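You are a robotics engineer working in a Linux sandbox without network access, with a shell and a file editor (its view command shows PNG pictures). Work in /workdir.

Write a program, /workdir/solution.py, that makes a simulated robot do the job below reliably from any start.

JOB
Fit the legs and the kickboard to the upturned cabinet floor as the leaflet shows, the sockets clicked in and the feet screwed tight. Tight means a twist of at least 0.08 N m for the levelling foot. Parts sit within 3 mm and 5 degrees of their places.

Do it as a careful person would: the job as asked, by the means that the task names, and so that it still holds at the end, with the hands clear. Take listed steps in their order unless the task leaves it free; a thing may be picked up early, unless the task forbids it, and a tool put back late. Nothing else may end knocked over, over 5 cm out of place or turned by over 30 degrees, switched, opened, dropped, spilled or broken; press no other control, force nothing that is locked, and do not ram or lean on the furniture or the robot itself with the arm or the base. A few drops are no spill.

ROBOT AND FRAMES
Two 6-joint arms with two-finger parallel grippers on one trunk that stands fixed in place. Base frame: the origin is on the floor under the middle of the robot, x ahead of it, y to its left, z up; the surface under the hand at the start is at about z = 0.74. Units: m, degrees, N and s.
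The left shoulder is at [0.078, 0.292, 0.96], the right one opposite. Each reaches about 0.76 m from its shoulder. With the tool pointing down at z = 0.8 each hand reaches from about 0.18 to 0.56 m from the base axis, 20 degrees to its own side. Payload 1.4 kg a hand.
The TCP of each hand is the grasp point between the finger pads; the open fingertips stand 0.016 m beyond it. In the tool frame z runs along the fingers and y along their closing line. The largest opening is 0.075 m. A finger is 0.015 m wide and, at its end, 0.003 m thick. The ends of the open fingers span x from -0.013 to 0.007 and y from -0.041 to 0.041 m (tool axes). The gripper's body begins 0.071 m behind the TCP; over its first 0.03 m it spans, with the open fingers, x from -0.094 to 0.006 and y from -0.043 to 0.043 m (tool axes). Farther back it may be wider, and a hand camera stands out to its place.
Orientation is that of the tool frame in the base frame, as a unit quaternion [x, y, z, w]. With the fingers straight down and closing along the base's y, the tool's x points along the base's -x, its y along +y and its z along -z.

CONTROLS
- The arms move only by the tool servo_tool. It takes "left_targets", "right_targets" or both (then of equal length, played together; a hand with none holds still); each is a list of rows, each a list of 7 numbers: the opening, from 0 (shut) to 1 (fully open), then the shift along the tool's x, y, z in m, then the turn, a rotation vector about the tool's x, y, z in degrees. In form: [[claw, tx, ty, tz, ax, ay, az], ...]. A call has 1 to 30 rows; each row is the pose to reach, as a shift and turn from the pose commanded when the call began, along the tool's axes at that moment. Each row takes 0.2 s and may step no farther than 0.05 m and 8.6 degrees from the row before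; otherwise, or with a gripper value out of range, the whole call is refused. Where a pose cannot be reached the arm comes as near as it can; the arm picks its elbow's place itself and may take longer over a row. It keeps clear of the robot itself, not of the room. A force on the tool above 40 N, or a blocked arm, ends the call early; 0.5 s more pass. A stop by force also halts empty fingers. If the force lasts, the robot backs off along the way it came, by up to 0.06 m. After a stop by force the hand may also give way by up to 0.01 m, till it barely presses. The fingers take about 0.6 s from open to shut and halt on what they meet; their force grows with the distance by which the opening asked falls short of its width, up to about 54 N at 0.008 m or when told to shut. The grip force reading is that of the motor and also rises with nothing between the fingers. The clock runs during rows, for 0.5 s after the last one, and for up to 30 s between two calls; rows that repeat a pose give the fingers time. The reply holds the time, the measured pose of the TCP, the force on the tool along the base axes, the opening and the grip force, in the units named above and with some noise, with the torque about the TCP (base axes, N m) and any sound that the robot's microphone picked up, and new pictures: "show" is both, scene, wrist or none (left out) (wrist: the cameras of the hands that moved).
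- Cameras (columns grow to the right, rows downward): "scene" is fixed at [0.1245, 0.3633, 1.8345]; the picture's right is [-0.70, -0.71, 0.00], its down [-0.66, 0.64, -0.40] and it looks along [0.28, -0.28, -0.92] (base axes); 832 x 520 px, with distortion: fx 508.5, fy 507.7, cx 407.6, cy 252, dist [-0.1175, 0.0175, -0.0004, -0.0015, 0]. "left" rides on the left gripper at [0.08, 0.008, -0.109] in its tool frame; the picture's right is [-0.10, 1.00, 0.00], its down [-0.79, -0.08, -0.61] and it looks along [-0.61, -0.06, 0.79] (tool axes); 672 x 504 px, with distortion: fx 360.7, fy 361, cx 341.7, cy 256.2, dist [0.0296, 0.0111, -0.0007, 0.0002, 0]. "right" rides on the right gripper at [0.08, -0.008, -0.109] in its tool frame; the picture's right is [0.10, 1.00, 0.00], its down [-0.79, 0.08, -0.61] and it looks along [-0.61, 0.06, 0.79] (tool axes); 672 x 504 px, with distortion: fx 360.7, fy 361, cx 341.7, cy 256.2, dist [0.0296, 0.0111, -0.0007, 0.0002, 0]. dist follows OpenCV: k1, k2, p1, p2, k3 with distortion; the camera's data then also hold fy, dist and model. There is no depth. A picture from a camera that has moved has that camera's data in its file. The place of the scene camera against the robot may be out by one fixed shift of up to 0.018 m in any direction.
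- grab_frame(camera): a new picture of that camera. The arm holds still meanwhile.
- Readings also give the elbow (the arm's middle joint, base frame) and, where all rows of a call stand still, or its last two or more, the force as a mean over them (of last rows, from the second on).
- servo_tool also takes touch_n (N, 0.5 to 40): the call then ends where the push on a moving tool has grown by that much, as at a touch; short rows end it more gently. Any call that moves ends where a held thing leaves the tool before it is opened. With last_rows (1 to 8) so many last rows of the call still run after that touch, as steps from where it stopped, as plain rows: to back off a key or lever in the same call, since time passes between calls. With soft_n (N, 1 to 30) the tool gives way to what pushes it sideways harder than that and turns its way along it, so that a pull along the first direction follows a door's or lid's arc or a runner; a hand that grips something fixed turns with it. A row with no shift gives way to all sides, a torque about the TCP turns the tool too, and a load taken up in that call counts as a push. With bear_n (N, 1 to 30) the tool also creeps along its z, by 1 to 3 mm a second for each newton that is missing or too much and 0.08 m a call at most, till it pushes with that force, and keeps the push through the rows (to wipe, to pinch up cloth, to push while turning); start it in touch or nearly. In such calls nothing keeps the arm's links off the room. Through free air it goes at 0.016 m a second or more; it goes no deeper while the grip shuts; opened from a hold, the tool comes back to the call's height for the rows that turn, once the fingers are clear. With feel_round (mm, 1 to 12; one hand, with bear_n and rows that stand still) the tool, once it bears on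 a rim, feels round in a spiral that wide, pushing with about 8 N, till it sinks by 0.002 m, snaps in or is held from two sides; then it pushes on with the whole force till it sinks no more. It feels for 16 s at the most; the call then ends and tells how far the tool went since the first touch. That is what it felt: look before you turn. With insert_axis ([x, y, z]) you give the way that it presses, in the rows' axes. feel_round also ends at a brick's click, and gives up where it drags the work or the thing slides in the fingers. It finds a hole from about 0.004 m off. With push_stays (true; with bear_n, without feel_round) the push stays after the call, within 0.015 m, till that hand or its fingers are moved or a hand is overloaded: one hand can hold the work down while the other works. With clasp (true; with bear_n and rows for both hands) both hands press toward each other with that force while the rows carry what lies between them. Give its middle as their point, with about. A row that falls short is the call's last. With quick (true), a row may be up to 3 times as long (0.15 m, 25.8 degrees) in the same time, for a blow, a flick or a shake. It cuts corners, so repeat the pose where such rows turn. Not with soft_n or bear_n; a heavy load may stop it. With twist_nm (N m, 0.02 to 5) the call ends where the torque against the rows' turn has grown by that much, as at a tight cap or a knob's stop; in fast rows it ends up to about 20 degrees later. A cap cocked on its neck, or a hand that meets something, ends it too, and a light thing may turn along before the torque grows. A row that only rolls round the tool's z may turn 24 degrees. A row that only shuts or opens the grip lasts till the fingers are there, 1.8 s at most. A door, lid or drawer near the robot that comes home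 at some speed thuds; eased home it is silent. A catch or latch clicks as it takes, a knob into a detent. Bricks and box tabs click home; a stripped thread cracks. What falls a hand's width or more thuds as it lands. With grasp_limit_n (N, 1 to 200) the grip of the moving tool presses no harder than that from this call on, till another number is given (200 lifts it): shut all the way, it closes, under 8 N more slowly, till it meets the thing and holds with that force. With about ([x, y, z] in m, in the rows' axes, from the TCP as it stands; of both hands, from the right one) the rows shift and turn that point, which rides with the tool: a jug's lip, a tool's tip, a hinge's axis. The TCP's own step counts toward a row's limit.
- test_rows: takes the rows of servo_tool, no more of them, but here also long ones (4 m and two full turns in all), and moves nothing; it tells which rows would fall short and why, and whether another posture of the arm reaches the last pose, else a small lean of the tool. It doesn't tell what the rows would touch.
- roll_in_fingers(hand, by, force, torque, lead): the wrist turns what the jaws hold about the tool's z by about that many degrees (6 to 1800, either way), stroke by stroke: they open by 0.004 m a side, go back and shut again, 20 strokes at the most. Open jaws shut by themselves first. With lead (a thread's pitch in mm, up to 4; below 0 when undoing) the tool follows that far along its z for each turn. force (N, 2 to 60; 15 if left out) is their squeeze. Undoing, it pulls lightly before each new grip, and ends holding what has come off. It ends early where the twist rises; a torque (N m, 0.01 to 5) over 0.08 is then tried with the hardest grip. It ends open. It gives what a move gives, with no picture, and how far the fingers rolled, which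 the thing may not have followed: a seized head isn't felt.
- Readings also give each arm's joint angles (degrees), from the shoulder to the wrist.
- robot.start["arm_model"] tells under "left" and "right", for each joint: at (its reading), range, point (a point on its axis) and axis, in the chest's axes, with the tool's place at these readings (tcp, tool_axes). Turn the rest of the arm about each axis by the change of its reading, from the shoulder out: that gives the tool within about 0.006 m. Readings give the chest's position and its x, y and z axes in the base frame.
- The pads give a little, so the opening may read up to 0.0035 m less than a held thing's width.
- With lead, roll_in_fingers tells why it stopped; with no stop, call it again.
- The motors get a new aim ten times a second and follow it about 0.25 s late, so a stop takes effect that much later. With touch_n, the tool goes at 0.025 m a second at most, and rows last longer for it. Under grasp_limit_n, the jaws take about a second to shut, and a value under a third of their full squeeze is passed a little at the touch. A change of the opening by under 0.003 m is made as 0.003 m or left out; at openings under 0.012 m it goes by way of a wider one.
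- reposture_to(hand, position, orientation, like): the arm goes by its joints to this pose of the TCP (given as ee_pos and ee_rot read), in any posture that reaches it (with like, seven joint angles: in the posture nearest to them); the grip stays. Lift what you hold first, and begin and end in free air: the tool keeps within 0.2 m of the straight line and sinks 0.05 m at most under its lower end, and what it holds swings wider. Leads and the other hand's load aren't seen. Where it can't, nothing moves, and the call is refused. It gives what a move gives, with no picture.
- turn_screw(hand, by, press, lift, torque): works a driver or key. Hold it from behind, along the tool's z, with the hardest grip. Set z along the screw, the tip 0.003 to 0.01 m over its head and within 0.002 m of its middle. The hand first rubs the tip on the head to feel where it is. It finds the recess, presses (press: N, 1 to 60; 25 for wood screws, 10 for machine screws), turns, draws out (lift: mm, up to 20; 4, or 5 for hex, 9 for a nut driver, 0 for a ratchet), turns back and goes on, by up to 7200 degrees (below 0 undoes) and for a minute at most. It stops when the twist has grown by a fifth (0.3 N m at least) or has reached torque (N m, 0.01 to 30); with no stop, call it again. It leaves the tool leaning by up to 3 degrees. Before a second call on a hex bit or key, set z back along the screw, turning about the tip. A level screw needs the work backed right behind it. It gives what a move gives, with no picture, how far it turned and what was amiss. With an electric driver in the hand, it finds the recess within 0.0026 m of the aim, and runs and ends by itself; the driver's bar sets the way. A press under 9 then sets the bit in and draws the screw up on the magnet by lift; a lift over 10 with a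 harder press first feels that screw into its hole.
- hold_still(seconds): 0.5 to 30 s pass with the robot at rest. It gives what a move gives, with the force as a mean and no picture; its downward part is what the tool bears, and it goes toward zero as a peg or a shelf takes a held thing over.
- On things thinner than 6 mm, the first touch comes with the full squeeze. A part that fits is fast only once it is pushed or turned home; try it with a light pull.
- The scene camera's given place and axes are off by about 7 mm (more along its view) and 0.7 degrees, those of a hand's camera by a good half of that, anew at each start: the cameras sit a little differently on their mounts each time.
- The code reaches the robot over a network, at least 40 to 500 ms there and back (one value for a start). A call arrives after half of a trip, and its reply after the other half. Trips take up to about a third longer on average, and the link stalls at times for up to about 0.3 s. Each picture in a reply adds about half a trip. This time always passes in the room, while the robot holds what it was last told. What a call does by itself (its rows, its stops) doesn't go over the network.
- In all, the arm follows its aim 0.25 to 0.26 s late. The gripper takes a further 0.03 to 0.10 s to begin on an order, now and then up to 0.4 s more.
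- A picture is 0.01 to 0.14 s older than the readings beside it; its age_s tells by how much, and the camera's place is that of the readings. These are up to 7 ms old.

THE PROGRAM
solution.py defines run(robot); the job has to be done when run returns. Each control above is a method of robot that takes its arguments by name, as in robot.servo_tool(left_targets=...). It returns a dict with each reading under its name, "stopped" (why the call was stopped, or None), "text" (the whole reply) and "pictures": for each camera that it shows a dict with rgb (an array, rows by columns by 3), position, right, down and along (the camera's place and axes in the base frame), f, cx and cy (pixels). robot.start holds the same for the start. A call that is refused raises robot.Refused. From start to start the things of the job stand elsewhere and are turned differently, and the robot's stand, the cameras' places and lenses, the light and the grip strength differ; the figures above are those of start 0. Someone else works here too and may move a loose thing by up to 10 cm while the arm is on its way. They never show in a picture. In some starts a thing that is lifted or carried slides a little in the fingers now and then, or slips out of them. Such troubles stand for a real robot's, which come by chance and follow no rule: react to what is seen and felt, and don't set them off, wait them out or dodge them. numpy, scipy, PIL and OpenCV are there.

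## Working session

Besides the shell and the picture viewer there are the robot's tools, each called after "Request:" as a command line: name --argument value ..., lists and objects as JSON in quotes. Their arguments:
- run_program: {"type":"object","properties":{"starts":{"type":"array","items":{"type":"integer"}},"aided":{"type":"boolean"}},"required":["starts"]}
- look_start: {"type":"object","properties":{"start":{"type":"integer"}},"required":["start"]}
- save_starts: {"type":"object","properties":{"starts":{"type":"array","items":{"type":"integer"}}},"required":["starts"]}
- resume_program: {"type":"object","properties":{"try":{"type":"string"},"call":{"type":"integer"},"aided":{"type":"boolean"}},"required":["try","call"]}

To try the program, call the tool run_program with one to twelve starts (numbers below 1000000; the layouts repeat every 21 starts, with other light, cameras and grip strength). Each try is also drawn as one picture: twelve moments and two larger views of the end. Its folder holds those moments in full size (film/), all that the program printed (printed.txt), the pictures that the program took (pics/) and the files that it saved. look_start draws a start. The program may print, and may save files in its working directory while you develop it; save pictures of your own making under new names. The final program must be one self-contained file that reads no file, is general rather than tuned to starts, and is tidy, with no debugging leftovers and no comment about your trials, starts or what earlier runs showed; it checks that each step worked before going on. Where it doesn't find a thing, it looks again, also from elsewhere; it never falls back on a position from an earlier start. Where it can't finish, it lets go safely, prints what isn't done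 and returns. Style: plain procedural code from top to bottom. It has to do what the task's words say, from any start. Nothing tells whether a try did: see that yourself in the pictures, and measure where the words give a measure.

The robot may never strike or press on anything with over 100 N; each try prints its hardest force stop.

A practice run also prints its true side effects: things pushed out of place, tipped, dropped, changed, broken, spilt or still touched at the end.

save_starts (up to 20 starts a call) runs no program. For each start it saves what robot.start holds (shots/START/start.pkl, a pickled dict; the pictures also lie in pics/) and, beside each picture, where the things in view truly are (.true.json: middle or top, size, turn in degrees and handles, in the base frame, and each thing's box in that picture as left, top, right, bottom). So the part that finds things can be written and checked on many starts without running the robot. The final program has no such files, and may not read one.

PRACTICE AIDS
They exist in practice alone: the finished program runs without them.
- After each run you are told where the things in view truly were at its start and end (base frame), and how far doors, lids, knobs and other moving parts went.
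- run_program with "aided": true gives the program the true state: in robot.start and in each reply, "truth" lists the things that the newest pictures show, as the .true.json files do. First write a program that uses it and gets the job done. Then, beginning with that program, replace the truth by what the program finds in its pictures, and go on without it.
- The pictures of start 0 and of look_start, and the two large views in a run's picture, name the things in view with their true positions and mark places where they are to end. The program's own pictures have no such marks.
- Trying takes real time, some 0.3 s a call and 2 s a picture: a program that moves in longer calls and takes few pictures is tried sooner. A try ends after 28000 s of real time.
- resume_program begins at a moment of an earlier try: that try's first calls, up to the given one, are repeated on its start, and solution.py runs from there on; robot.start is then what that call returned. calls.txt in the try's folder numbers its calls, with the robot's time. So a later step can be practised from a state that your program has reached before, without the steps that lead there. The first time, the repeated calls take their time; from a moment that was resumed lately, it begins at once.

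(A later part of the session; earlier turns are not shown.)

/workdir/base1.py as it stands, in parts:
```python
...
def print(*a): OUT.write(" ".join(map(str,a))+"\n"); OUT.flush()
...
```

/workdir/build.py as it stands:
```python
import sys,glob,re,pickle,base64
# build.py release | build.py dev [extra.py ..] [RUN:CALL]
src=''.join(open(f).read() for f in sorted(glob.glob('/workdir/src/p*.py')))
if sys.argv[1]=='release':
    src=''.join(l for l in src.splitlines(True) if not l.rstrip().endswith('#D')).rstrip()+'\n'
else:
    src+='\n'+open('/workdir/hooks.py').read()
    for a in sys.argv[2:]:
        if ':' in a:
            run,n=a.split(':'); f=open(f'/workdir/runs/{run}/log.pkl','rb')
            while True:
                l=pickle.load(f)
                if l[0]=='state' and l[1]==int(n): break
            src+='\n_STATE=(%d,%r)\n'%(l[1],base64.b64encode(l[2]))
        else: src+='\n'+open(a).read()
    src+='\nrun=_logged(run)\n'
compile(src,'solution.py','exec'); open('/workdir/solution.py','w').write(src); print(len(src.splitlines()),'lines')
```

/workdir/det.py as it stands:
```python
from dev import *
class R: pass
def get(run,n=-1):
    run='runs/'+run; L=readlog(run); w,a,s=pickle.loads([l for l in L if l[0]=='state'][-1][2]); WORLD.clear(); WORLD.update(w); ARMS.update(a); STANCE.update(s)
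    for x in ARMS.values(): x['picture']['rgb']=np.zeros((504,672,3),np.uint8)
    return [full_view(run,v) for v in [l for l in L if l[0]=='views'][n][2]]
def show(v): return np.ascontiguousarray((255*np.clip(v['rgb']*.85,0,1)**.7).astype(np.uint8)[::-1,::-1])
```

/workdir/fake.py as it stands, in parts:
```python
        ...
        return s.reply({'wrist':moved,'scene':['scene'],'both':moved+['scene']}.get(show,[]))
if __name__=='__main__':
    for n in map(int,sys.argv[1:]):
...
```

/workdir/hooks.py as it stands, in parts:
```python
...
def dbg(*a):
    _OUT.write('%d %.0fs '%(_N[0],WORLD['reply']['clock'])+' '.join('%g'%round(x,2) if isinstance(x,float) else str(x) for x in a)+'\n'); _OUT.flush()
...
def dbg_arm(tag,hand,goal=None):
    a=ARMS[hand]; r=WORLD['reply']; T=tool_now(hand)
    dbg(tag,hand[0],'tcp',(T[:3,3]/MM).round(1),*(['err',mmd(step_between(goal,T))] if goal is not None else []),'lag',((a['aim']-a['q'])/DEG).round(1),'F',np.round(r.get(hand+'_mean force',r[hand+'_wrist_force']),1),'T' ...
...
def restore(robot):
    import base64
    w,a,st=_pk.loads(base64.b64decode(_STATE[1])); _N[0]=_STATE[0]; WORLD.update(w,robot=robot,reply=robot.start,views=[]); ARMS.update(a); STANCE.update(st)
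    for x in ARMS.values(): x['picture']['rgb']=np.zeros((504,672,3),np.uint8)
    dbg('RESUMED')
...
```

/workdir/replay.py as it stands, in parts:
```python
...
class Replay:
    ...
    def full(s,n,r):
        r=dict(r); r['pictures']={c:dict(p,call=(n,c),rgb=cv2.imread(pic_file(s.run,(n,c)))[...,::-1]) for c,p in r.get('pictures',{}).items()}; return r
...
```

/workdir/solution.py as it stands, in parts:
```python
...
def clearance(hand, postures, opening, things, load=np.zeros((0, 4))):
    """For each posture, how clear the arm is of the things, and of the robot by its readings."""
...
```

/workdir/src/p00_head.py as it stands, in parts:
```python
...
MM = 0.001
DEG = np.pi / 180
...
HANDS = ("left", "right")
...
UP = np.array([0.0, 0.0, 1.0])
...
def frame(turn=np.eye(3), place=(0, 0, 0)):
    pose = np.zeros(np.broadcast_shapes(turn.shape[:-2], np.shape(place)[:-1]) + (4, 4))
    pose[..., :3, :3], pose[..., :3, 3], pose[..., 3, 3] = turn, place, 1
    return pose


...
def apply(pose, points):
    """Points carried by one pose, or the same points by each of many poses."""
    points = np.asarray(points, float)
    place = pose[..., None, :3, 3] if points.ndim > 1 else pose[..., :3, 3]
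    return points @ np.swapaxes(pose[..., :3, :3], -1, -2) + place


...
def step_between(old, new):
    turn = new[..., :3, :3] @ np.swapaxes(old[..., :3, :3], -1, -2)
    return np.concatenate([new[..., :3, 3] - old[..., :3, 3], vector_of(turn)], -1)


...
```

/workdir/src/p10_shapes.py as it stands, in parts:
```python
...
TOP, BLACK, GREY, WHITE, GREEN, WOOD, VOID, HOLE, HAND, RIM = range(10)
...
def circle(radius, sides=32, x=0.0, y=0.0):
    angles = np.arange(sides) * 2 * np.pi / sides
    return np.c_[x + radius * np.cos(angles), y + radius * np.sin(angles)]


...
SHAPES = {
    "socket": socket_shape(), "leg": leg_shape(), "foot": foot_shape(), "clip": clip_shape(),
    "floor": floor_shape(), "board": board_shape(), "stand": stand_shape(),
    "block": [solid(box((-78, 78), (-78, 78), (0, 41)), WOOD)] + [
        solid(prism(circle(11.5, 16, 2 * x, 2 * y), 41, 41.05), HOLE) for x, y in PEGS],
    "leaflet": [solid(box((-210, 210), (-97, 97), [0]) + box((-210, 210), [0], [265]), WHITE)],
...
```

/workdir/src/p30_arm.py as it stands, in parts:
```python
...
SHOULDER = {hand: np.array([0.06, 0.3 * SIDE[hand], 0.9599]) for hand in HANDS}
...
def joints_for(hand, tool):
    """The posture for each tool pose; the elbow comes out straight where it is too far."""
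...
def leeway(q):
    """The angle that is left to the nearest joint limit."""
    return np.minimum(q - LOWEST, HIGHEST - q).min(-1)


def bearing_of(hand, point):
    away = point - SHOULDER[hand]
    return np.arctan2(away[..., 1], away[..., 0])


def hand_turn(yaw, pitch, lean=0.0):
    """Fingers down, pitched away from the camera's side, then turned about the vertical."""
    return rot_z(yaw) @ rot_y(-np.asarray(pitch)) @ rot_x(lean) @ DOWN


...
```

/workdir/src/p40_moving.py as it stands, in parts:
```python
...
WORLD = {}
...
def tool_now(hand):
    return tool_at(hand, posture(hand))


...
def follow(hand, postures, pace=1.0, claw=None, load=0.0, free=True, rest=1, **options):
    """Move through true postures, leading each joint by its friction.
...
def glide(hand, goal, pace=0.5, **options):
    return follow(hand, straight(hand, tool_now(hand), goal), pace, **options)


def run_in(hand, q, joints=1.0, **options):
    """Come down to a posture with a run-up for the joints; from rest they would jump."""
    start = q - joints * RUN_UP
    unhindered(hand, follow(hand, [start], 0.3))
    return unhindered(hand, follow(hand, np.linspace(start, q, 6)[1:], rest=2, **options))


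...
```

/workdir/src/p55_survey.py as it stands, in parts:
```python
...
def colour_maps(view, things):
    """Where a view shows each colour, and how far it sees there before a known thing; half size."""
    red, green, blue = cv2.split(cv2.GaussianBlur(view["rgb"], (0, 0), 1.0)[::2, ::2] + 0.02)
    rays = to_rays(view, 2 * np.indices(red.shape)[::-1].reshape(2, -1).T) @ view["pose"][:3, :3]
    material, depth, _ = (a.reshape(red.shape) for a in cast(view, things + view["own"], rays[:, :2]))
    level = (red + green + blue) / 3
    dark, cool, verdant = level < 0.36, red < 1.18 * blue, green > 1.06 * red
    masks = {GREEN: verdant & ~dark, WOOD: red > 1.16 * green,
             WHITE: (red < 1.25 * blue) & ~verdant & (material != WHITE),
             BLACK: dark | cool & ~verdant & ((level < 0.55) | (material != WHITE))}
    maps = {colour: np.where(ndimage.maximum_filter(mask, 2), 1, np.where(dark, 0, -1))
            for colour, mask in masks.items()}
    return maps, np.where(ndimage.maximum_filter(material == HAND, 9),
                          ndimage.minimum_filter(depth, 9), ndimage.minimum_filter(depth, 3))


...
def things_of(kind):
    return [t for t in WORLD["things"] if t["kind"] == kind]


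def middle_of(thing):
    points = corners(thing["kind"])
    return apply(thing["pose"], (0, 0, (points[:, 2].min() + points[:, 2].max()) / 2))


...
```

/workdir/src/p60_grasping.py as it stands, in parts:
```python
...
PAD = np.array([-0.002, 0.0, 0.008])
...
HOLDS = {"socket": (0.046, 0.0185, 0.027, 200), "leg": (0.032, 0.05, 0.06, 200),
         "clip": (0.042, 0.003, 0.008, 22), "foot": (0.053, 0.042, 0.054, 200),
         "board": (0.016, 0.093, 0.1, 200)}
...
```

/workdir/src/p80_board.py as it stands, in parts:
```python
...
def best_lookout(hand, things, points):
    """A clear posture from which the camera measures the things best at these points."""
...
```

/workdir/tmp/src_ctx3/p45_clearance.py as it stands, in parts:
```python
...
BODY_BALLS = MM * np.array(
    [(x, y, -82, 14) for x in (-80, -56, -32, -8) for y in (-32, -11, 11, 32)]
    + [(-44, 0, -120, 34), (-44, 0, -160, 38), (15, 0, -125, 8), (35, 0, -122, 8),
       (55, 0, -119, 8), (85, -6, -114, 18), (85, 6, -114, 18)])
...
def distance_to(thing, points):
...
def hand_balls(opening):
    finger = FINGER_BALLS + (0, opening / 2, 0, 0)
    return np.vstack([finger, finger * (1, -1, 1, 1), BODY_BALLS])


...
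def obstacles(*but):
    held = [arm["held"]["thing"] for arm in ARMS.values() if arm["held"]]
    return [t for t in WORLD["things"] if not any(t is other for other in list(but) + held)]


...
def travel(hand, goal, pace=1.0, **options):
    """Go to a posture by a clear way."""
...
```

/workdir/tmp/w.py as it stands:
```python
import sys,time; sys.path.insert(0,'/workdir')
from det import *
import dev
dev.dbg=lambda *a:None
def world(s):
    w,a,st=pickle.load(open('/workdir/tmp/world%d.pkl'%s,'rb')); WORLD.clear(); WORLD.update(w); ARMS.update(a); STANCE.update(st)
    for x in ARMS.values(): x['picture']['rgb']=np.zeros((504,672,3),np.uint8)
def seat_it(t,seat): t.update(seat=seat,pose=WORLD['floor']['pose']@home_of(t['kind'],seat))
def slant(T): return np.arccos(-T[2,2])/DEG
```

```bash
cd /workdir && grep -h -B3 "HOME ERR" runs/022_start0/out.txt runs/022_start11/out.txt | cut -c1-170 | grep -v "^--" | head -70; grep -c . runs/022_start0/out.txt; tail -3 runs/022_start0/out.txt; sed -n 1,200p runs/026_start0/out.txt | cut -c1-200 | grep -v truth | head -40
```

```text
58 136s open l tcp [373.7 160.9 780. ] err [-0.5  0.3 -1.1  0.1  0.2  0. ] lag [-0.1  1.   0.2 -0.8  0.6  0.3] F [-2.9  1.2  2.4] T [0.0, 0.06, -0.05] o 66.4 0
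59 138s    truth socket [0.375, 0.161, 0.766] [0.746, 0.785] yaw -3 tilt 1
59 138s fit m socket 1.00 154 d [ 0.7 -0.3  0.8 -0.2  0.5 -0. ] sd [0.2 0.1 0.2 0.3 0.5 0.2] at [377.8 158.8 747.1] -3.3 0.4
59 138s HOME ERR [ 0.8 -0.8  1.2 -0.2  0.3 -0.1]
79 178s open l tcp [361.4 -67.9 779.9] err [ 0.3  0.   0.6 -0.  -0.   0. ] lag [-0.1  1.2  0.5 -0.9 -0.4 -0.3] F [-0.1  0.   0.4] T [-0.03, 0.02, -0.02] o 65.9 0
80 180s    truth socket [0.363, -0.068, 0.765] [0.746, 0.784] yaw 87 tilt 0
80 180s fit m socket 1.00 159 d [3.1 0.7 1.  0.1 0.1 0.2] sd [0.1 0.2 0.2 0.4 0.4 0.2] at [365.4 -69.2 745.9] 87.0 0.4
80 180s HOME ERR [2.1 0.1 1.1 0.1 0.1 0.4]
103 226s open l tcp [363.5 -69.3 825.5] err [0. 0. 0. 0. 0. 0.] lag [ 0.3  0.6  0.6 -0.7  0.5  0.3] F [-1.1  1.8  0.8] T [-0.01, 0.0, 0.0] o 51.9 0.1
104 228s    truth leg [0.363, -0.068, 0.808] [0.761, 0.856] yaw -93 tilt 0
104 228s fit m leg 0.95 131 d [ 1.5 -1.1 -2.  -0.3 -0.5 -0.3] sd [0.5 0.6 0.3 0.4 0.3 3.1] at [364.  -69.9 759.7] -93.0 0.2
104 228s HOME ERR [ 0.5 -0.3 -0.7 -0.2 -0.1  0.3]
123 267s open l tcp [373.  160.8 827.6] err [-0.1 -0.8  0.3 -0.1 -0.  -0.1] lag [-0.   0.4  0.8 -0.8  0.5  0.2] F [-0.1 -0.2  0.1] T [-0.01, 0.0, 0.0] o 51.7 0.1
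124 269s    truth leg [0.376, 0.162, 0.809] [0.762, 0.857] yaw -94 tilt 1
124 269s fit m leg 0.97 151 d [ 1.3 -0.2  0.2 -0.2 -0.2 -0.1] sd [0.7 0.3 0.3 0.2 0.4 2.9] at [378.2 159.4 761.4] -93.6 0.3
124 269s HOME ERR [ 1.6 -0.1 -0.5 -0.2 -0.3 -0.1]
152 329s open r tcp [360.3 -70.  801.2] err [-0.   0.2 -0.1  0.  -0.   0. ] lag [-0.2  1.   0.4 -0.7  0.6  0.1] F [-0.3 -0.2  2.4] T [0.02, 0.11, 0.03] o 61.6 0.1
153 332s    truth clip [0.372, -0.069, 0.792] [0.784, 0.8] yaw -93 tilt 0
153 332s fit m clip 0.88 121 d [-0.  -0.4  1.2 -0.3  0.5  0.7] sd [0.3 0.1 0.7 0.5 0.6 0.3] at [363.7 -68.8 784.6] -92.7 0.8
153 332s HOME ERR [-0.2 -0.1  0.8 -0.4  0.4  0.4]
175 379s open r tcp [373.7 157.8 802.5] err [-0.  0.  0. -0. -0.  0.] lag [ 0.1  1.   0.4 -0.9 -0.2  0.3] F [-1.8 -4.1  1. ] T [0.01, -0.03, 0.04] o 62.4 0
176 382s    truth clip [0.387, 0.16, 0.792] [0.784, 0.801] yaw -94 tilt 1
176 382s fit m clip 0.87 97 d [ 0.6 -0.3  0.3 -0.1  0.2 -0.1] sd [0.4 0.2 0.5 0.5 0.4 0.4] at [377.9 158.9 784.5] -94.0 1.6
176 382s HOME ERR [-0.2 -1.1  0.3 -0.7  0.4 -0.1]
196 422s open r tcp [359.3 -71.8 899.6] err [-0.   0.  -0.1  0.  -0.   0. ] lag [ 0.   0.5  0.2 -0.4 -0.6  0.2] F [ 0.4 -0.2  1.2] T [-0.1, 0.0, 0.02] o 72.9 0
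197 424s    truth foot [0.363, -0.069, 0.87] [0.838, 0.902] yaw -124 tilt 0
197 424s fit m foot 0.92 121 d [ 0.1 -1.2  1.9 -0.2  0.7 -0.4] sd [0.7 0.6 0.3 0.6 0.6 0.7] at [362.9 -70.6 840.2] -124.2 0.5
197 424s HOME ERR [-0.3 -1.5 14.4 -0.3  0.8 -0.9]
72 186s open l tcp [383.9  99.3 783.3] err [ 0.5  0.5  0.3  0.1 -0.1  0.1] lag [ 0.2  0.7  0.3 -0.5 -0.8 -0.7] F [-0.2  0.4  0.2] T [-0.02, 0.01, -0.02] o 65.6 0
73 188s    truth socket [0.386, 0.111, 0.765] [0.746, 0.785] yaw 93 tilt 1
73 188s fit m socket 1.00 152 d [ 0.1  0.1  0.4 -0.2  0.9 -0.1] sd [0.2 0.1 0.2 0.4 0.5 0.2] at [384.   98.6 746.5] 90.7 0.6
73 188s HOME ERR [ 0.9 -0.3  0.6 -0.1  0.6  0.1]
99 246s open l tcp [ 381.4 -125.6  781.5] err [-0.4  0.   0.1  0.   0.  -0. ] lag [-0.1  0.5  0.8  0.3  0.4  0.1] F [ 0.7 -1.   0.8] T [-0.07, 0.0, -0.07] o 66.5 0.1
100 248s    truth socket [0.396, -0.119, 0.765] [0.746, 0.785] yaw 3 tilt 0
100 248s fit m socket 1.00 164 d [ 0.7  0.3  0.2  0.2 -0.2  0.1] sd [0.1 0.2 0.1 0.3 0.3 0.2] at [ 386.5 -130.3  746.7] 1.0 0.2
100 248s HOME ERR [ 0.9 -0.4  1.3  0.  -0.3  0.1]
126 311s open l tcp [382.  100.7 829.8] err [ 0.4  0.6  0.2 -0.1  0.1  0.1] lag [ 0.2  0.5  0.5 -0.6  0.5 -0.6] F [0.2 0.1 0. ] T [-0.03, -0.01, -0.01] o 51.7 0
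127 313s    truth leg [0.386, 0.111, 0.809] [0.761, 0.856] yaw 2 tilt 0
127 313s fit m leg 0.97 150 d [ 0.4  0.4  0.1 -0.2  0.3 -0.7] sd [0.7 0.5 0.3 0.3 0.3 2.5] at [383.7  98.9 761.3] -0.0 0.6
127 313s HOME ERR [ 0.9 -0.6 -0.3 -0.4  0.1 -0.7]
160 388s open l tcp [ 382.3 -126.2  825.9] err [-0.7  0.8 -1.   0.2  0.1 -0. ] lag [ 0.2  0.4  0.4 -0.4  0.4  0.3] F [ 3.  -3.2  1.3] T [0.06, 0.06, 0.02] o 52.4 0.1
161 391s    truth leg [0.396, -0.119, 0.809] [0.761, 0.856] yaw 3 tilt 0
161 391s fit m leg 0.98 163 d [-0.3  0.3 -0.8 -0.   0.   0.8] sd [0.3 0.5 0.2 0.3 0.2 2.9] at [ 385.2 -130.2  759.9] 1.6 0.1
161 391s HOME ERR [-0.  -0.7 -1.3 -0.1 -0.   0.8]
184 450s open r tcp [ 385.5 -130.5  802.4] err [-0.2  0.2 -0.1 -0.   0.   0. ] lag [ 0.1  0.8  0.2 -0.7 -0.6  0. ] F [-0.2 -0.7  1.1] T [0.01, 0.03, -0.01] o 61.7 0
185 453s    truth clip [0.407, -0.119, 0.792] [0.784, 0.8] yaw -85 tilt 0
185 453s fit m clip 0.86 120 d [ 1.3 -0.7  4.   0.2 -0.7  2.1] sd [0.2 0.1 0.7 0.6 1.3 0.3] at [ 386.5 -130.6  786.2] -87.4 0.9
185 453s HOME ERR [ 2.4 -0.8  1.9 -0.  -0.8  1.7]
204 495s open r tcp [ 381.5 -132.3  901. ] err [ 0.1 -0.1  0.  -0.  -0.  -0. ] lag [ 0.2  0.5  0.3 -0.7  0.4  0.5] F [-1.  -1.   0.9] T [0.03, 0.03, 0.07] o 72.4 0.1
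205 497s    truth foot [0.396, -0.119, 0.87] [0.838, 0.902] yaw 32 tilt 0
205 497s fit m foot 0.93 129 d [-0.5 -0.2  2.9 -0.1  0.6  0.4] sd [0.6 0.6 0.3 0.6 0.5 0.5] at [ 384.2 -130.2  841.5] 31.1 0.5
205 497s HOME ERR [-0.6 -0.8 15.4 -0.1  0.5  0.2]
179
197 424s STATE foot
197 424s STATE 
cpu 26 s
197 424s RESUMED
199 428s PLAN left 0.12 6 [ 31.87  55.24  52.97  59.81  79.65 -57.87] [0.  0.  0.1]
203 437s caged l tcp [513.3  31.7 870.1] err [ 8.9 -0.6 14.4 -0.9 -2.5 -0.1] lag [ 0.5  2.2  1.5 -0.2  0.1  0.9] F [-0.1  1.   4.7] T [0.07, 0.03, -0.02] o 44.7 0.3
204 440s shut l tcp [503.9  34.6 861.2] err [-0.5  2.3  5.5  0.3 -0.2  0.4] lag [ 0.3  1.7  0.8 -1.4  0.1  0.2] F [-2.2  1.6  5.6] T [0.04, 0.16, -0.08] o 16 54.1
205 443s lifted l tcp [501.4  36.3 903. ] err [-2.4  1.7 -3.2  0.5  0.7 -0. ] lag [ 0.2  0.1 -2.2  0.2  0.   0.2] F [-11.9   7.2  -7.2] T [0.05, -0.04, 0.0] o 15.8 54.5
211 464s lookout 30 [0.9  0.97 1.03]
214 472s ! grab_frame {'taken': ''}
214 472s fit floor holes 0.90 172 d [-1.2  0.1  0.3 -0.  -0.1  0.2] sd [0.1 0.1 0.3 0.1 0.2 0. ] at [375.5 160.6 756.3] -93.1 0.1
214 472s fit m board 0.75 213 d [-1.2  0.4 -7.1 -0.1  0.4 -0.1] sd [0.1 0.2 0.3 0.1 0.1 0. ] at [430.5  52.8 779.2] -92.2 2.2
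214 472s first [-10.3  13.2  22.7  -0.8   2.1   0.8] lag [ 0.3 -0.4 -0.3 -1.8 -1.2  0.6]
214 472s STATE board
216 476s run_in [-15.8   4.4  25.3  -0.9   2.2   1.1] lag [ 1.2 -0.7  0.1 -2.5 -0.6  0.5]
217 476s ! grab_frame {'taken': ''}
217 476s fit floor holes 0.88 169 d [ 0.5 -0.3  0.3 -0.  -0.2 -0. ] sd [0.1 0.1 0.3 0.1 0.2 0. ] at [375.9 160.3 756.3] -93.1 0.2
217 476s fit m board 0.68 162 d [ 0.5 -0.1 -0.8 -0.4 -0.1  0.2] sd [0.1 0.3 0.5 0.2 0.1 0. ] at [422.5  58.6 780.5] -91.7 1.9
217 476s seen [-15.9   4.5  24.1  -1.    1.8   1.3] lag [ 1.2 -0.7  0.1 -2.5 -0.6  0.5]
219 480s run_in [-11.2   5.5  28.7  -0.6   1.5   0.7] lag [ 1.5 -0.6  0.6 -3.1 -1.4  0.5]
220 480s ! grab_frame {'taken': ''}
220 480s fit floor holes 0.89 170 d [ 0.   0.4  1.1  0.  -0.1  0. ] sd [0.1 0.1 0.3 0.1 0.2 0. ] at [375.9 160.7 757.1] -93.0 0.1
220 480s fit m board 0.70 173 d [ 1.   1.5  1.5  0.3 -0.4  0. ] sd [0.1 0.3 0.4 0.2 0.1 0. ] at [424.3  55.4 786.2] -92.4 1.9
220 480s seen [-12.4   6.5  29.   -0.3   1.8   0.7] lag [ 1.5 -0.6  0.6 -3.1 -1.4  0.5]
222 483s run_in [-9.2  6.  32.8  0.2  1.1  0.7] lag [ 1.6 -0.2 -0.2 -2.8 -2.3  0.3]
223 483s ! grab_frame {'taken': ''}
223 483s fit floor holes 0.87 171 d [-0.4 -0.1  0.6 -0.1 -0.2 -0. ] sd [0.1 0.1 0.3 0.1 0.2 0. ] at [375.6 160.6 756.6] -93.1 0.2
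223 483s fit m board 0.72 180 d [-0.4  0.5  0.9  0.2 -0.1  0.1] sd [0.2 0.3 0.4 0.2 0.1 0.1] at [423.4  52.7 789.6] -92.3 1.4
223 483s seen [-9.8  6.1 32.7  0.1  1.4  0.8] lag [ 1.6 -0.2 -0.2 -2.8 -2.3  0.3]
225 487s run_in [-7.7  6.3 36.8  0.3  0.7  0.4] lag [ 1.8  0.1  0.2 -3.5 -2.8  0.5]
226 487s ! grab_frame {'taken': ''}
226 487s fit floor holes 0.88 169 d [ 0.1  0.3  0.3 -0.1 -0.3 -0. ] sd [0.1 0.1 0.4 0.1 0.2 0. ] at [375.7 160.9 756.3] -93.1 0.3
226 487s fit m board 0.79 182 d [ 0.4  1.1  1.3  0.2 -0.3  0. ] sd [0.2 0.2 0.3 0.1 0.1 0.1] at [424.   51.7 794.1] -92.6 1.1
226 487s seen [-8.5  6.7 37.3  0.3  1.   0.4] lag [ 1.8  0.1  0.2 -3.5 -2.8  0.5]
227 490s lower 28 0 err 2.1 5.1 31.1 0.5 -0.1 1.4 lag 2.2 0.1 0.9 -1.2 -6.7 0.1 F 4 3 1 T 0.13 -0.16 0.16
227 490s lowered 28 [-5.2  0.6 31.1  0.1  0.5  1.4] lag [ 2.2  0.1  0.9 -1.2 -6.7  0.1]
228 490s ! grab_frame {'taken': ''}
228 490s fit floor holes 0.91 179 d [ 0.4  0.3  1.2  0.1 -0.2 -0. ] sd [0.1 0.1 0.3 0.1 0.1 0. ] at [376.1 161.3 757.2] -93.1 0.2
228 490s fit m board 0.85 183 d [ 0.2  0.   1.1 -0.1 -0.3  0.1] sd [0.2 0.2 0.3 0.1 0.1 0.1] at [418.1  48.7 788.2] -91.6 0.6
228 490s seen [-4.9  0.6 31.1  0.2  0.3  1.5] lag [ 2.2  0.1  0.9 -1.2 -6.7  0.1]
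229 494s lower 22 0 err 1.3 4.6 30 0.4 -0.2 1.4 lag 2.2 0.5 1.4 -1.9 -6.6 -1.7 F 2 5 1 T 0.04 -0.09 0.44
229 494s lowered 22 [-4.6 -0.3 30.   0.1  0.4  1.4] lag [ 2.2  0.5  1.4 -1.9 -6.6 -1.7]
230 494s ! grab_frame {'taken': ''}
```

```bash
cd /workdir/tmp && export OMP_NUM_THREADS=1 OPENBLAS_NUM_THREADS=1 && cat > map.py <<'E'
from w import *
def topmap(title,size=500,lo=(.1,-.55),span=1.15):
    im=np.full((int(size*.72),size,3),235,np.uint8); k=size/span
    def px(p): return np.c_[size-(p[:,1]-lo[1])*k,im.shape[0]-(p[:,0]-lo[0])*k]
    col={'floor':(255,255,255),'board':(40,160,40),'stand':(200,150,90),'block':(200,150,90),'leaflet':(190,190,220),'socket':(0,0,0),'leg':(0,0,200),'foot':(200,0,0),'clip':(110,110,110)}
    for t in sorted(WORLD['things'],key=lambda t:list(col).index(t['kind']) if t['kind']!='stand' else .5):
        for p in SHAPES[t['kind']]:
            c=(0,0,0) if p['material'] in(HOLE,BLACK) and t['kind'] in('floor','board','block') else col[t['kind']]
            cv2.fillConvexPoly(im,cv2.convexHull((px(apply(t['pose'],p['points']))*16).astype(np.int32)),c,cv2.LINE_AA,4)
    for h in HANDS:
        c=px(SHOULDER[h][None])[0].astype(int)
        for r in (.485,.61,.715): cv2.circle(im,tuple(c.tolist()),int(r*k),(255,150,0),1,cv2.LINE_AA)
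    cv2.putText(im,title,(5,20),0,.7,(0,0,0),2); return im
if __name__=='__main__':
    ims=[]
    for s in map(int,sys.argv[1:]): world(s); ims.append(topmap('L%d'%s))
    while len(ims)%3: ims.append(ims[0]*0)
    cv2.imwrite('a.png',np.vstack([np.hstack(ims[i:i+3]) for i in range(0,len(ims),3)])[...,::-1])
E
python3 map.py 1 3 4 6 7 11 13 17 20
```

```text
(no output)
```

View /workdir/tmp/a.png

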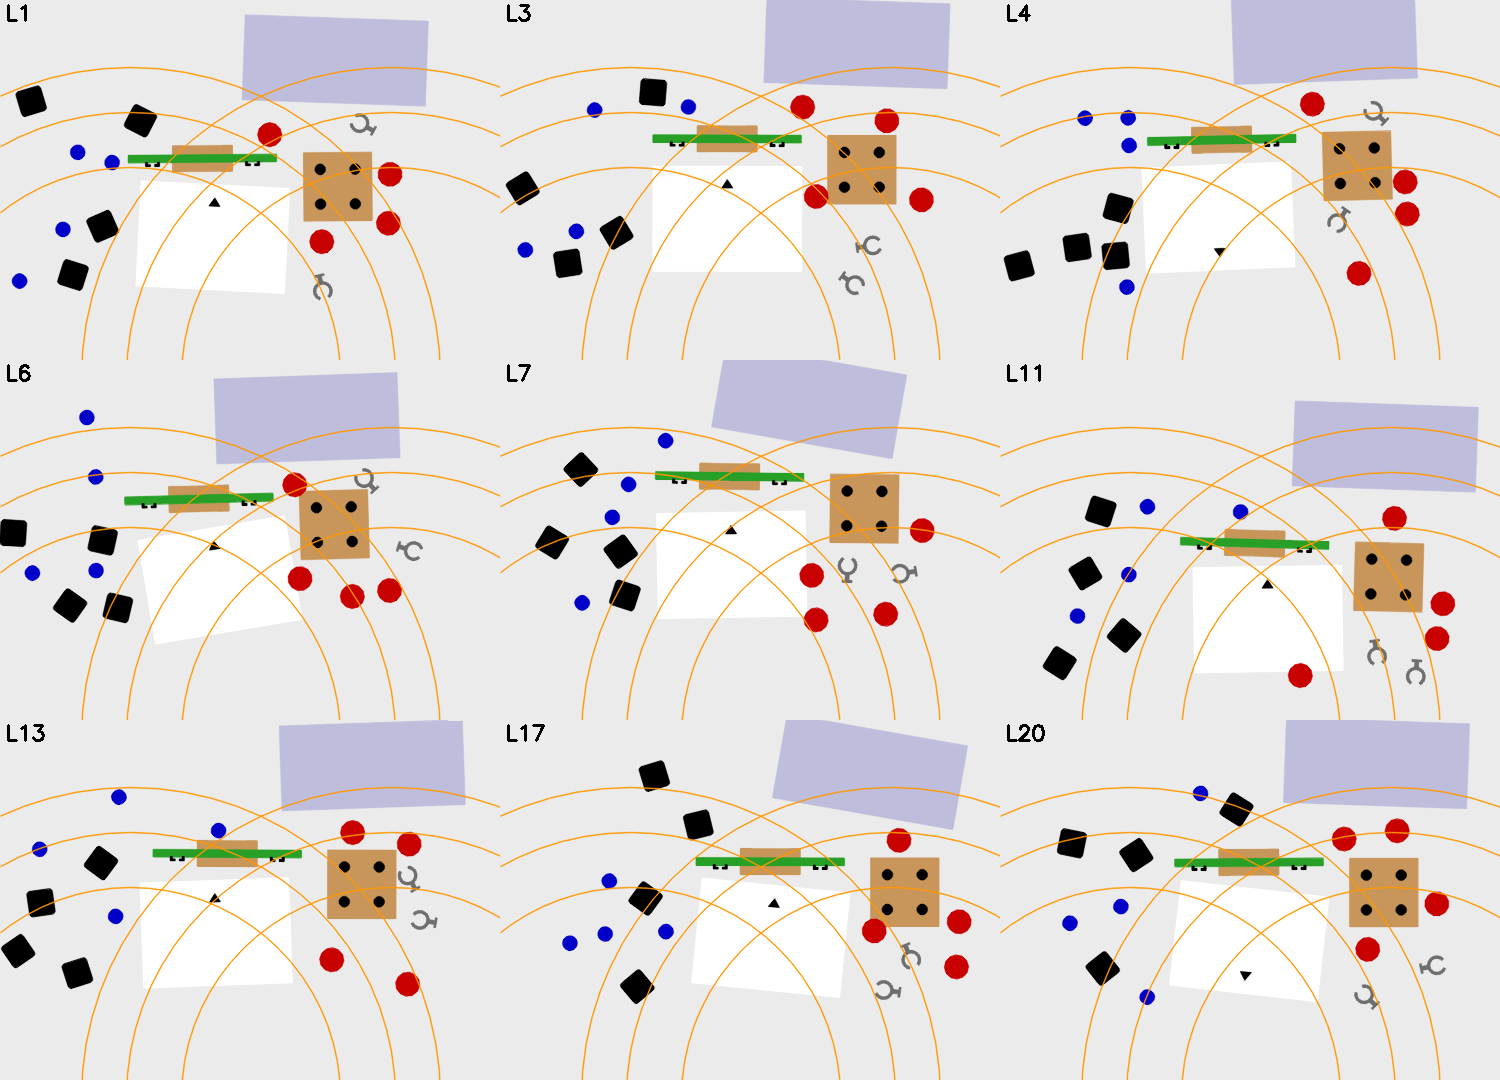

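```bash
cd /workdir/tmp && export OMP_NUM_THREADS=1 OPENBLAS_NUM_THREADS=1 && cat > inf2.py <<'E'
from w import *
cases=[(0,'clip',559,-215),(1,'foot',619,-19),(3,'foot',683,-95),(4,'clip',674,-257),(6,'clip',658,-236),(7,'leg',743,220),(11,'clip',201,-355),(13,'clip',572,-336),(13,'leg',675,98),(14,'foot',644,-102),(15,'leg',628,-18),(20,'socket',723,57),(17,'socket',800,246)]
SH={'leg':(.074,.083),'foot':(.052,.058),'socket':(.027,.032),'clip':(.006,.011)}
def grips(kind,shallow,fwd,yr):
    yaws,pitches=np.arange(0,360,5.),np.arange(-60,91,2.5)
    if kind=='clip': yaws=yaws[np.abs(yaws%180-90)<yr]
    yaw,pitch=np.array(list(product(yaws*DEG,pitches*DEG))).T
    turns=hand_turn(yaw,pitch); lo,pad=SH[kind] if shallow else HOLDS[kind][1:3]
    pad_=PAD+(-fwd,0,0)
    depth=-(turns@(np.array([(-0.010,0,0.016),(0.007,0,0.016)])-PAD).T)[:,2].min(1)
    height=np.maximum(lo+depth,pad)
    G=frame(turns,np.c_[fwd*np.cos(yaw),fwd*np.sin(yaw),height])@frame(place=-PAD)
    balls=hand_balls(HOLDS[kind][0]+.004); gap=distance_to({"kind":kind,"pose":np.eye(4)},apply(G,balls[:,:3]))-balls[:,3]
    return G[(gap.min(1)>0)&(gap[:,-len(BODY_BALLS):].min(1)>.003)]
for s,k,x,y in cases:
    world(s); t=min(things_of(k),key=lambda t:np.hypot(*(middle_of(t)[:2]/MM-(x,y)))); out=''
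    for shallow,fwd,extra in ((0,0,.02),(0,0,.012),(1,0,.02),(1,0,.012),(1,.008,.012),(1,-.005,.012),(1,.016,.012)):
        G=grips(k,shallow,fwd,41); best=(-99,)
        for h in HANDS:
            T=t['pose']@G; q=joints_for(h,T); ok=(leeway(q)>0)
            if not ok.any(): continue
            g=clearance(h,q[ok],min(HOLDS[k][0]+extra,.075),obstacles(t))/MM; i=g.argmax()
            best=max(best,(g[i],h[0],slant(T[ok][i])))
        out+='  %5.1f %s%2.0f'%best
    print('L%2d %6s'%(s,k),out)
E
python3 inf2.py
```

```text
L 0   clip     4.8 r20    4.7 r15    7.7 r15    7.6 r10    7.7 r15    6.7 r 2    7.9 r22
L 1   foot    -4.3 r70   -2.2 r68    3.6 l37    1.7 l37    4.0 r37    3.7 l37    4.9 r37
L 3   foot     0.2 r50    4.0 r50    6.5 r40    7.1 r40    9.0 r43    5.5 r50   10.9 r45
L 4   clip     3.9 r35    3.9 r35    6.9 r35    6.9 r35    6.9 r37    6.8 r30    6.9 r42
L 6   clip     1.5 r27    1.6 r27    2.6 r27    2.7 r27    6.9 r32   -1.3 r25    6.9 r35
L 7    leg    -5.2 l50   -5.2 l50   15.8 l50   14.4 l50   15.5 l53   12.1 l48   15.6 l55
L11   clip    -3.8 r 5   -2.5 r 7   -0.8 r 5   -0.8 r 5    2.6 r10   -4.8 r 7    3.3 r12
L13   clip     2.5 r45    2.5 r45    5.5 r47    5.5 r45    5.5 r32    5.5 r45    5.3 r22
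L13    leg    -7.0 l40   -7.0 l40    4.4 l40    4.4 l40    7.8 l42   -0.2 l40   10.1 l45
L14   foot     7.0 r32    7.0 r32   14.0 r32   14.0 r32   15.6 r35   11.2 r32   20.3 r35
L15    leg     6.1 r68    7.0 r68   13.0 r37   13.3 r37   18.4 r40   11.9 r37   22.4 r42
L20 socket    -8.8 l60   -8.8 l60   -7.2 l65   -7.2 l65   -7.1 l65   -1.7 l63   -7.1 l65
L17 socket   -24.8 l68  -24.8 l68  -16.3 l68  -16.3 l68  -29.3 l73   -9.7 l65  -42.0 l78
```

```bash
cd /workdir && tail -3 runs/029_start17/calls.txt | cut -c1-200; tail -4 runs/029_start17/out.txt | cut -c1-200; python3 - <<'E'
import re
s=open('/workdir/build.py').read()
s=s.replace("        if ':' in a:","        if a.startswith('W:'):\n            _,w,n=a.split(':'); src+='\\n_STATE=(%d,%r)\\n'%(int(n),base64.b64encode(open(f'/workdir/tmp/world{w}.pkl','rb').read()))\n        elif ':' in a:")
open('/workdir/build.py','w').write(s)
E
cat > exp9.py <<'E'
def run(robot):
    restore(robot)
    h='left'
    for sl in (55,65,75):
        p=np.array([.66,.42,.74]); b=bearing_of(h,p)
        R=hand_turn(b,sl*DEG); T=frame(R,p+.12*UP)
        travel(h,joints_for(h,T),claw=.8)
        balls=hand_balls(.06); low=(apply(frame(R),balls[:,:3])[:,2]-balls[:,3]).min()
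        dbg('slant',sl,'model lowest under tcp',low/MM)
        run_in(h,joints_for(h,frame(R,p+(-low+.012)*UP)))
        for z in np.arange(.008,-.04,-.004):
            G=frame(R,p+(-low+z)*UP); follow(h,joints_for(h,G),free=False,rest=2); dbg_arm('z %.0f'%(z/MM),h,G)
            if step_between(G,tool_now(h))[2]>.012: break
        if sl==75:
            w='right'; travel(w,best_lookout(w,[[{'kind':'foot','pose':frame(place=p-(.08,.02,0))}]],np.array([p-(.08,.02,-.04)])),show='both')
        glide(h,T)
E
python3 build.py dev exp9.py W:17:$(grep STATE runs/029_start17/out.txt | tail -1 | cut -d' ' -f1)
```

```text
60 148.4 s servo_tool
61 150.5 s servo_tool
62 151.3 s servo_tool
62 151s floor [428.06 -21.7  756.  ] -95.7
62 151s    truth floor [0.439, -0.021, 0.748] [0.74, 0.756] yaw -96 tilt 0
62 151s STATE 
cpu 6 s
2107 lines
```

Request:
resume_program --try "029_start17" --call 62

```text
start 17: the program ran to its end; ended at 216 s after 40 calls; force stops 0; side effects: none; picture: runs/030_start17/film.png
truly, at the start (base frame, m): cabinet floor middle [0.439, -0.021, 0.748], turned -96.0 degrees; cabinet leg middle [0.447, 0.359, 0.787], turned -102.0 degrees; cabinet leg middle [0.452, 0.219, 0.787], turned 2.0 degrees; cabinet leg middle [0.569, 0.35, 0.787], turned 27.0 degrees; cabinet leg middle [0.426, 0.44, 0.787], turned 0.0 degrees; plinth clip middle [0.398, -0.341, 0.748], turned -68.0 degrees; plinth clip middle [0.317, -0.292, 0.748], turned 172.0 degrees; green kickboard middle [0.609, -0.02, 0.803], turned -90.0 degrees; leg socket middle [0.529, 0.266, 0.759], turned 54.0 degrees; levelling foot middle [0.457, -0.259, 0.783], turned -41.0 degrees; leg socket middle [0.811, 0.247, 0.759], turned -73.0 degrees; levelling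 foot middle [0.665, -0.316, 0.772], turned -29.0 degrees; leg socket middle [0.327, 0.284, 0.759], turned -138.0 degrees; levelling foot middle [0.372, -0.448, 0.772], turned 4.0 degrees; leg socket middle [0.7, 0.145, 0.759], turned -77.0 degrees; levelling foot middle [0.476, -0.454, 0.772], turned 130.0 degrees
truly, at the end (base frame, m): cabinet floor middle [0.439, -0.021, 0.748], turned -96.0 degrees; cabinet leg middle [0.447, 0.359, 0.787], turned -102.0 degrees; cabinet leg middle [0.452, 0.219, 0.787], turned 2.0 degrees; cabinet leg middle [0.569, 0.35, 0.787], turned 27.0 degrees; cabinet leg middle [0.426, 0.44, 0.787], turned 0.0 degrees; plinth clip middle [0.398, -0.341, 0.748], turned -68.0 degrees; plinth clip middle [0.317, -0.292, 0.748], turned 172.0 degrees; green kickboard middle [0.609, -0.02, 0.803], turned -90.0 degrees; leg socket middle [0.529, 0.266, 0.759], turned 54.0 degrees; levelling foot middle [0.457, -0.259, 0.783], turned -41.0 degrees; leg socket middle [0.811, 0.247, 0.759], turned -73.0 degrees; levelling foot middle [0.665, -0.316, 0.772], turned -29.0 degrees; leg socket middle [0.327, 0.284, 0.759], turned -138.0 degrees; levelling foot middle [0.372, -0.448, 0.772], turned 4.0 degrees; leg socket middle [0.7, 0.145, 0.759], turned -77.0 degrees; levelling foot middle [0.476, -0.454, 0.772], turned 130.0 degrees
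```

```bash
cd /workdir && cut -c1-190 runs/030_start17/out.txt; ls runs/030_start17/pics
```

```text
62 151s RESUMED
64 156s slant 55 model lowest under tcp -22.24
67 161s z 8 l tcp [663.6 422.5 774.2] err [ 3.6  2.5  4.   0.1 -0.6  0.3] lag [ 0.6  1.6  1.  -1.5  1.2 -1.1] F [0.5 1.  3. ] T [-0.11, 0.08, -0.03] o 60 0.2
68 163s z 4 l tcp [663.3 421.5 769. ] err [ 3.3  1.5  2.8  0.  -0.5  0.1] lag [ 0.5  1.5  1.  -1.5 -1.1 -1. ] F [0.6 0.9 2.9] T [-0.06, 0.1, 0.11] o 60 0
69 164s z 0 l tcp [663.1 421.7 765.5] err [ 3.1  1.7  3.3 -0.  -0.5  0.2] lag [ 0.4  1.6  0.9 -1.5 -0.5 -0.6] F [0.4 0.3 3.2] T [-0.04, 0.13, 0.11] o 60 0.1
70 165s z -4 l tcp [663.5 421.3 762.7] err [ 3.5  1.3  4.5  0.2 -0.8  0. ] lag [ 0.5  1.8  0.7 -1.1 -0.4 -0.9] F [1.1 0.5 3. ] T [-0.06, 0.12, 0.09] o 60 0.1
71 166s z -8 l tcp [661.7 421.3 756.2] err [ 1.7  1.3  2.   0.1 -0.3  0. ] lag [ 0.3  1.7  0.5 -1.4 -0.4 -0.4] F [-0.6  0.2  3. ] T [-0.03, 0.14, 0.06] o 60 0.2
72 167s z -12 l tcp [660.3 421.  751.5] err [0.3 1.  1.3 0.  0.  0. ] lag [ 0.3  1.8  0.4 -1.7 -0.4 -0.4] F [-2.5 -0.3  4.2] T [0.0, 0.16, 0.09] o 60 0.3
73 168s z -16 l tcp [661.2 421.1 751.5] err [ 1.2  1.1  5.3  0.1 -0.3  0. ] lag [ 0.3  2.3 -0.2 -1.7 -0.4 -0.4] F [-2.9 -0.2  6.3] T [-0.23, 0.99, -0.02] o 60 0.1
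74 170s z -20 l tcp [661.1 421.2 751.1] err [ 1.1  1.2  8.9  0.1 -0.2  0.1] lag [ 0.3  2.9 -0.4 -2.2 -0.4 -0.4] F [-4.6 -0.6  8.3] T [-0.26, 1.18, 0.03] o 60 0.1
75 171s z -24 l tcp [661.2 421.  751.2] err [ 1.2  1.  12.9  0.1 -0.3  0. ] lag [ 0.3  3.5 -1.9 -2.6 -0.4 -0.4] F [-11.6  -2.2  10.3] T [-0.22, 1.16, -0.03] o 60 0.1
77 176s slant 65 model lowest under tcp -46.86
80 181s z 8 l tcp [661.2 420.4 796.1] err [ 1.2  0.4  1.3 -0.1 -0.3 -0.2] lag [ 0.3  1.6  1.  -0.7  1.1 -1.1] F [0.3 0.4 3. ] T [-0.1, 0.04, -0.03] o 60 0.1
81 182s z 4 l tcp [660.6 420.3 790.6] err [ 0.6  0.3 -0.3 -0.  -0.2  0. ] lag [ 0.5  1.5  0.9 -1.3  0.8 -0.7] F [0.4 0.9 3.1] T [-0.09, 0.1, -0.07] o 60 0.1
82 183s z 0 l tcp [659.4 420.  785.4] err [-0.6  0.  -1.5 -0.1  0.1 -0. ] lag [ 0.3  1.5  0.2 -1.5  0.4 -0.7] F [-2.3  0.1  3.3] T [-0.08, 0.09, -0.04] o 60 0.1
83 184s z -4 l tcp [659.6 420.2 783.3] err [-0.4  0.2  0.5 -0.1  0.1  0. ] lag [ 0.3  1.8 -1.4 -1.8  0.8 -0.7] F [-6.8 -0.9  3.6] T [-0.13, 0.09, -0.08] o 60 0.1
84 186s z -8 l tcp [660.6 420.2 780.2] err [ 0.6  0.2  1.3 -0.1 -0.4 -0. ] lag [ 0.3  1.7 -1.4 -1.1  0.4 -0.7] F [-6.2 -1.   3.5] T [-0.07, 0.09, -0.04] o 60 0
85 187s z -12 l tcp [660.9 420.7 779.7] err [ 0.9  0.7  4.9 -0.  -0.4  0. ] lag [ 0.3  2.2 -1.5 -1.6  0.9 -0.7] F [-8.5 -1.4  5.2] T [-0.1, 0.4, -0.02] o 60 0.1
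86 188s z -16 l tcp [662.7 420.9 780. ] err [ 2.7  0.9  9.1  0.1 -0.7  0.1] lag [ 0.3  2.6 -1.2 -1.9  0.8 -0.7] F [-9.2 -1.4  7.4] T [-0.19, 0.72, -0.12] o 60 0.1
87 189s z -20 l tcp [662.7 420.4 779.3] err [ 2.7  0.4 12.5  0.  -0.6 -0.1] lag [ 0.2  3.1 -0.8 -2.4  0.4 -0.7] F [-9.  -1.3 10. ] T [-0.36, 1.28, -0.07] o 60 0
89 194s slant 75 model lowest under tcp -70.6
92 198s z 8 l tcp [662.6 420.8 825.5] err [ 2.6  0.8  6.9  0.2 -0.8 -0.2] lag [ 0.6  1.4  1.  -1.4  1.1  0.4] F [1.  1.  2.9] T [0.01, 0.11, -0.11] o 60 0
93 200s z 4 l tcp [662.5 421.3 822.8] err [ 2.5  1.3  8.2  0.2 -1.1 -0.1] lag [ 0.4  1.4  0.8 -1.   1.1  0.4] F [0.9 0.7 3.2] T [0.02, 0.09, -0.1] o 60 0.1
94 201s z 0 l tcp [661.7 420.9 818.5] err [ 1.7  0.9  7.9  0.2 -0.8 -0.1] lag [ 0.6  1.7  0.2 -0.6  1.   0.4] F [-1.3  1.   3.3] T [0.02, 0.06, -0.09] o 60 0.1
95 202s z -4 l tcp [660.6 420.7 812.7] err [ 0.6  0.7  6.1  0.1 -0.3 -0. ] lag [ 0.3  1.7 -1.4 -1.8  1.   0.4] F [-5.9 -0.5  3.8] T [0.01, 0.11, -0.09] o 60 0
96 203s z -8 l tcp [661.5 420.9 809.3] err [ 1.5  0.9  6.7  0.2 -0.6 -0. ] lag [ 0.3  1.6 -1.3 -1.5  0.6  0.4] F [-6.4 -0.9  4.1] T [0.0, 0.15, -0.08] o 60 0.1
97 204s z -12 l tcp [662.  420.7 807. ] err [ 2.   0.7  8.4  0.2 -0.8 -0. ] lag [ 0.3  1.7 -1.3 -1.5  0.5  0.4] F [-6.8 -0.9  4.8] T [0.0, 0.23, -0.09] o 60 0.1
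98 205s z -16 l tcp [663.  421.  807.4] err [ 3.   1.  12.8  0.3 -1.1 -0. ] lag [ 0.3  2.2 -1.3 -1.7  0.5  0.4] F [-8.  -1.1  7.3] T [-0.12, 0.77, -0.11] o 60 0
98 205s lookout 2 [34.64 34.64]
102 216s STATE 
cpu 1 s
085_scene.json
085_scene.png
129_right.json
129_right.png
129_scene.json
129_scene.png
```

```bash
cd /workdir && python3 -c "
import cv2,numpy as np
a=cv2.imread('runs/030_start17/pics/129_right.png')[::-1,::-1]; b=cv2.imread('runs/030_start17/pics/129_scene.png')
cv2.imwrite('tmp/a.png',np.hstack([cv2.resize(a,None,fx=1.4,fy=1.4)[:700],cv2.resize(b[150:500,100:450],None,fx=2,fy=2,interpolation=cv2.INTER_CUBIC)]))"; ls runs/030_start17/film
```

```text
00_0s.png
01_20s.png
02_31s.png
03_50s.png
04_70s.png
05_89s.png
06_99s.png
07_122s.png
08_146s.png
09_170s.png
10_191s.png
11_216s.png
```

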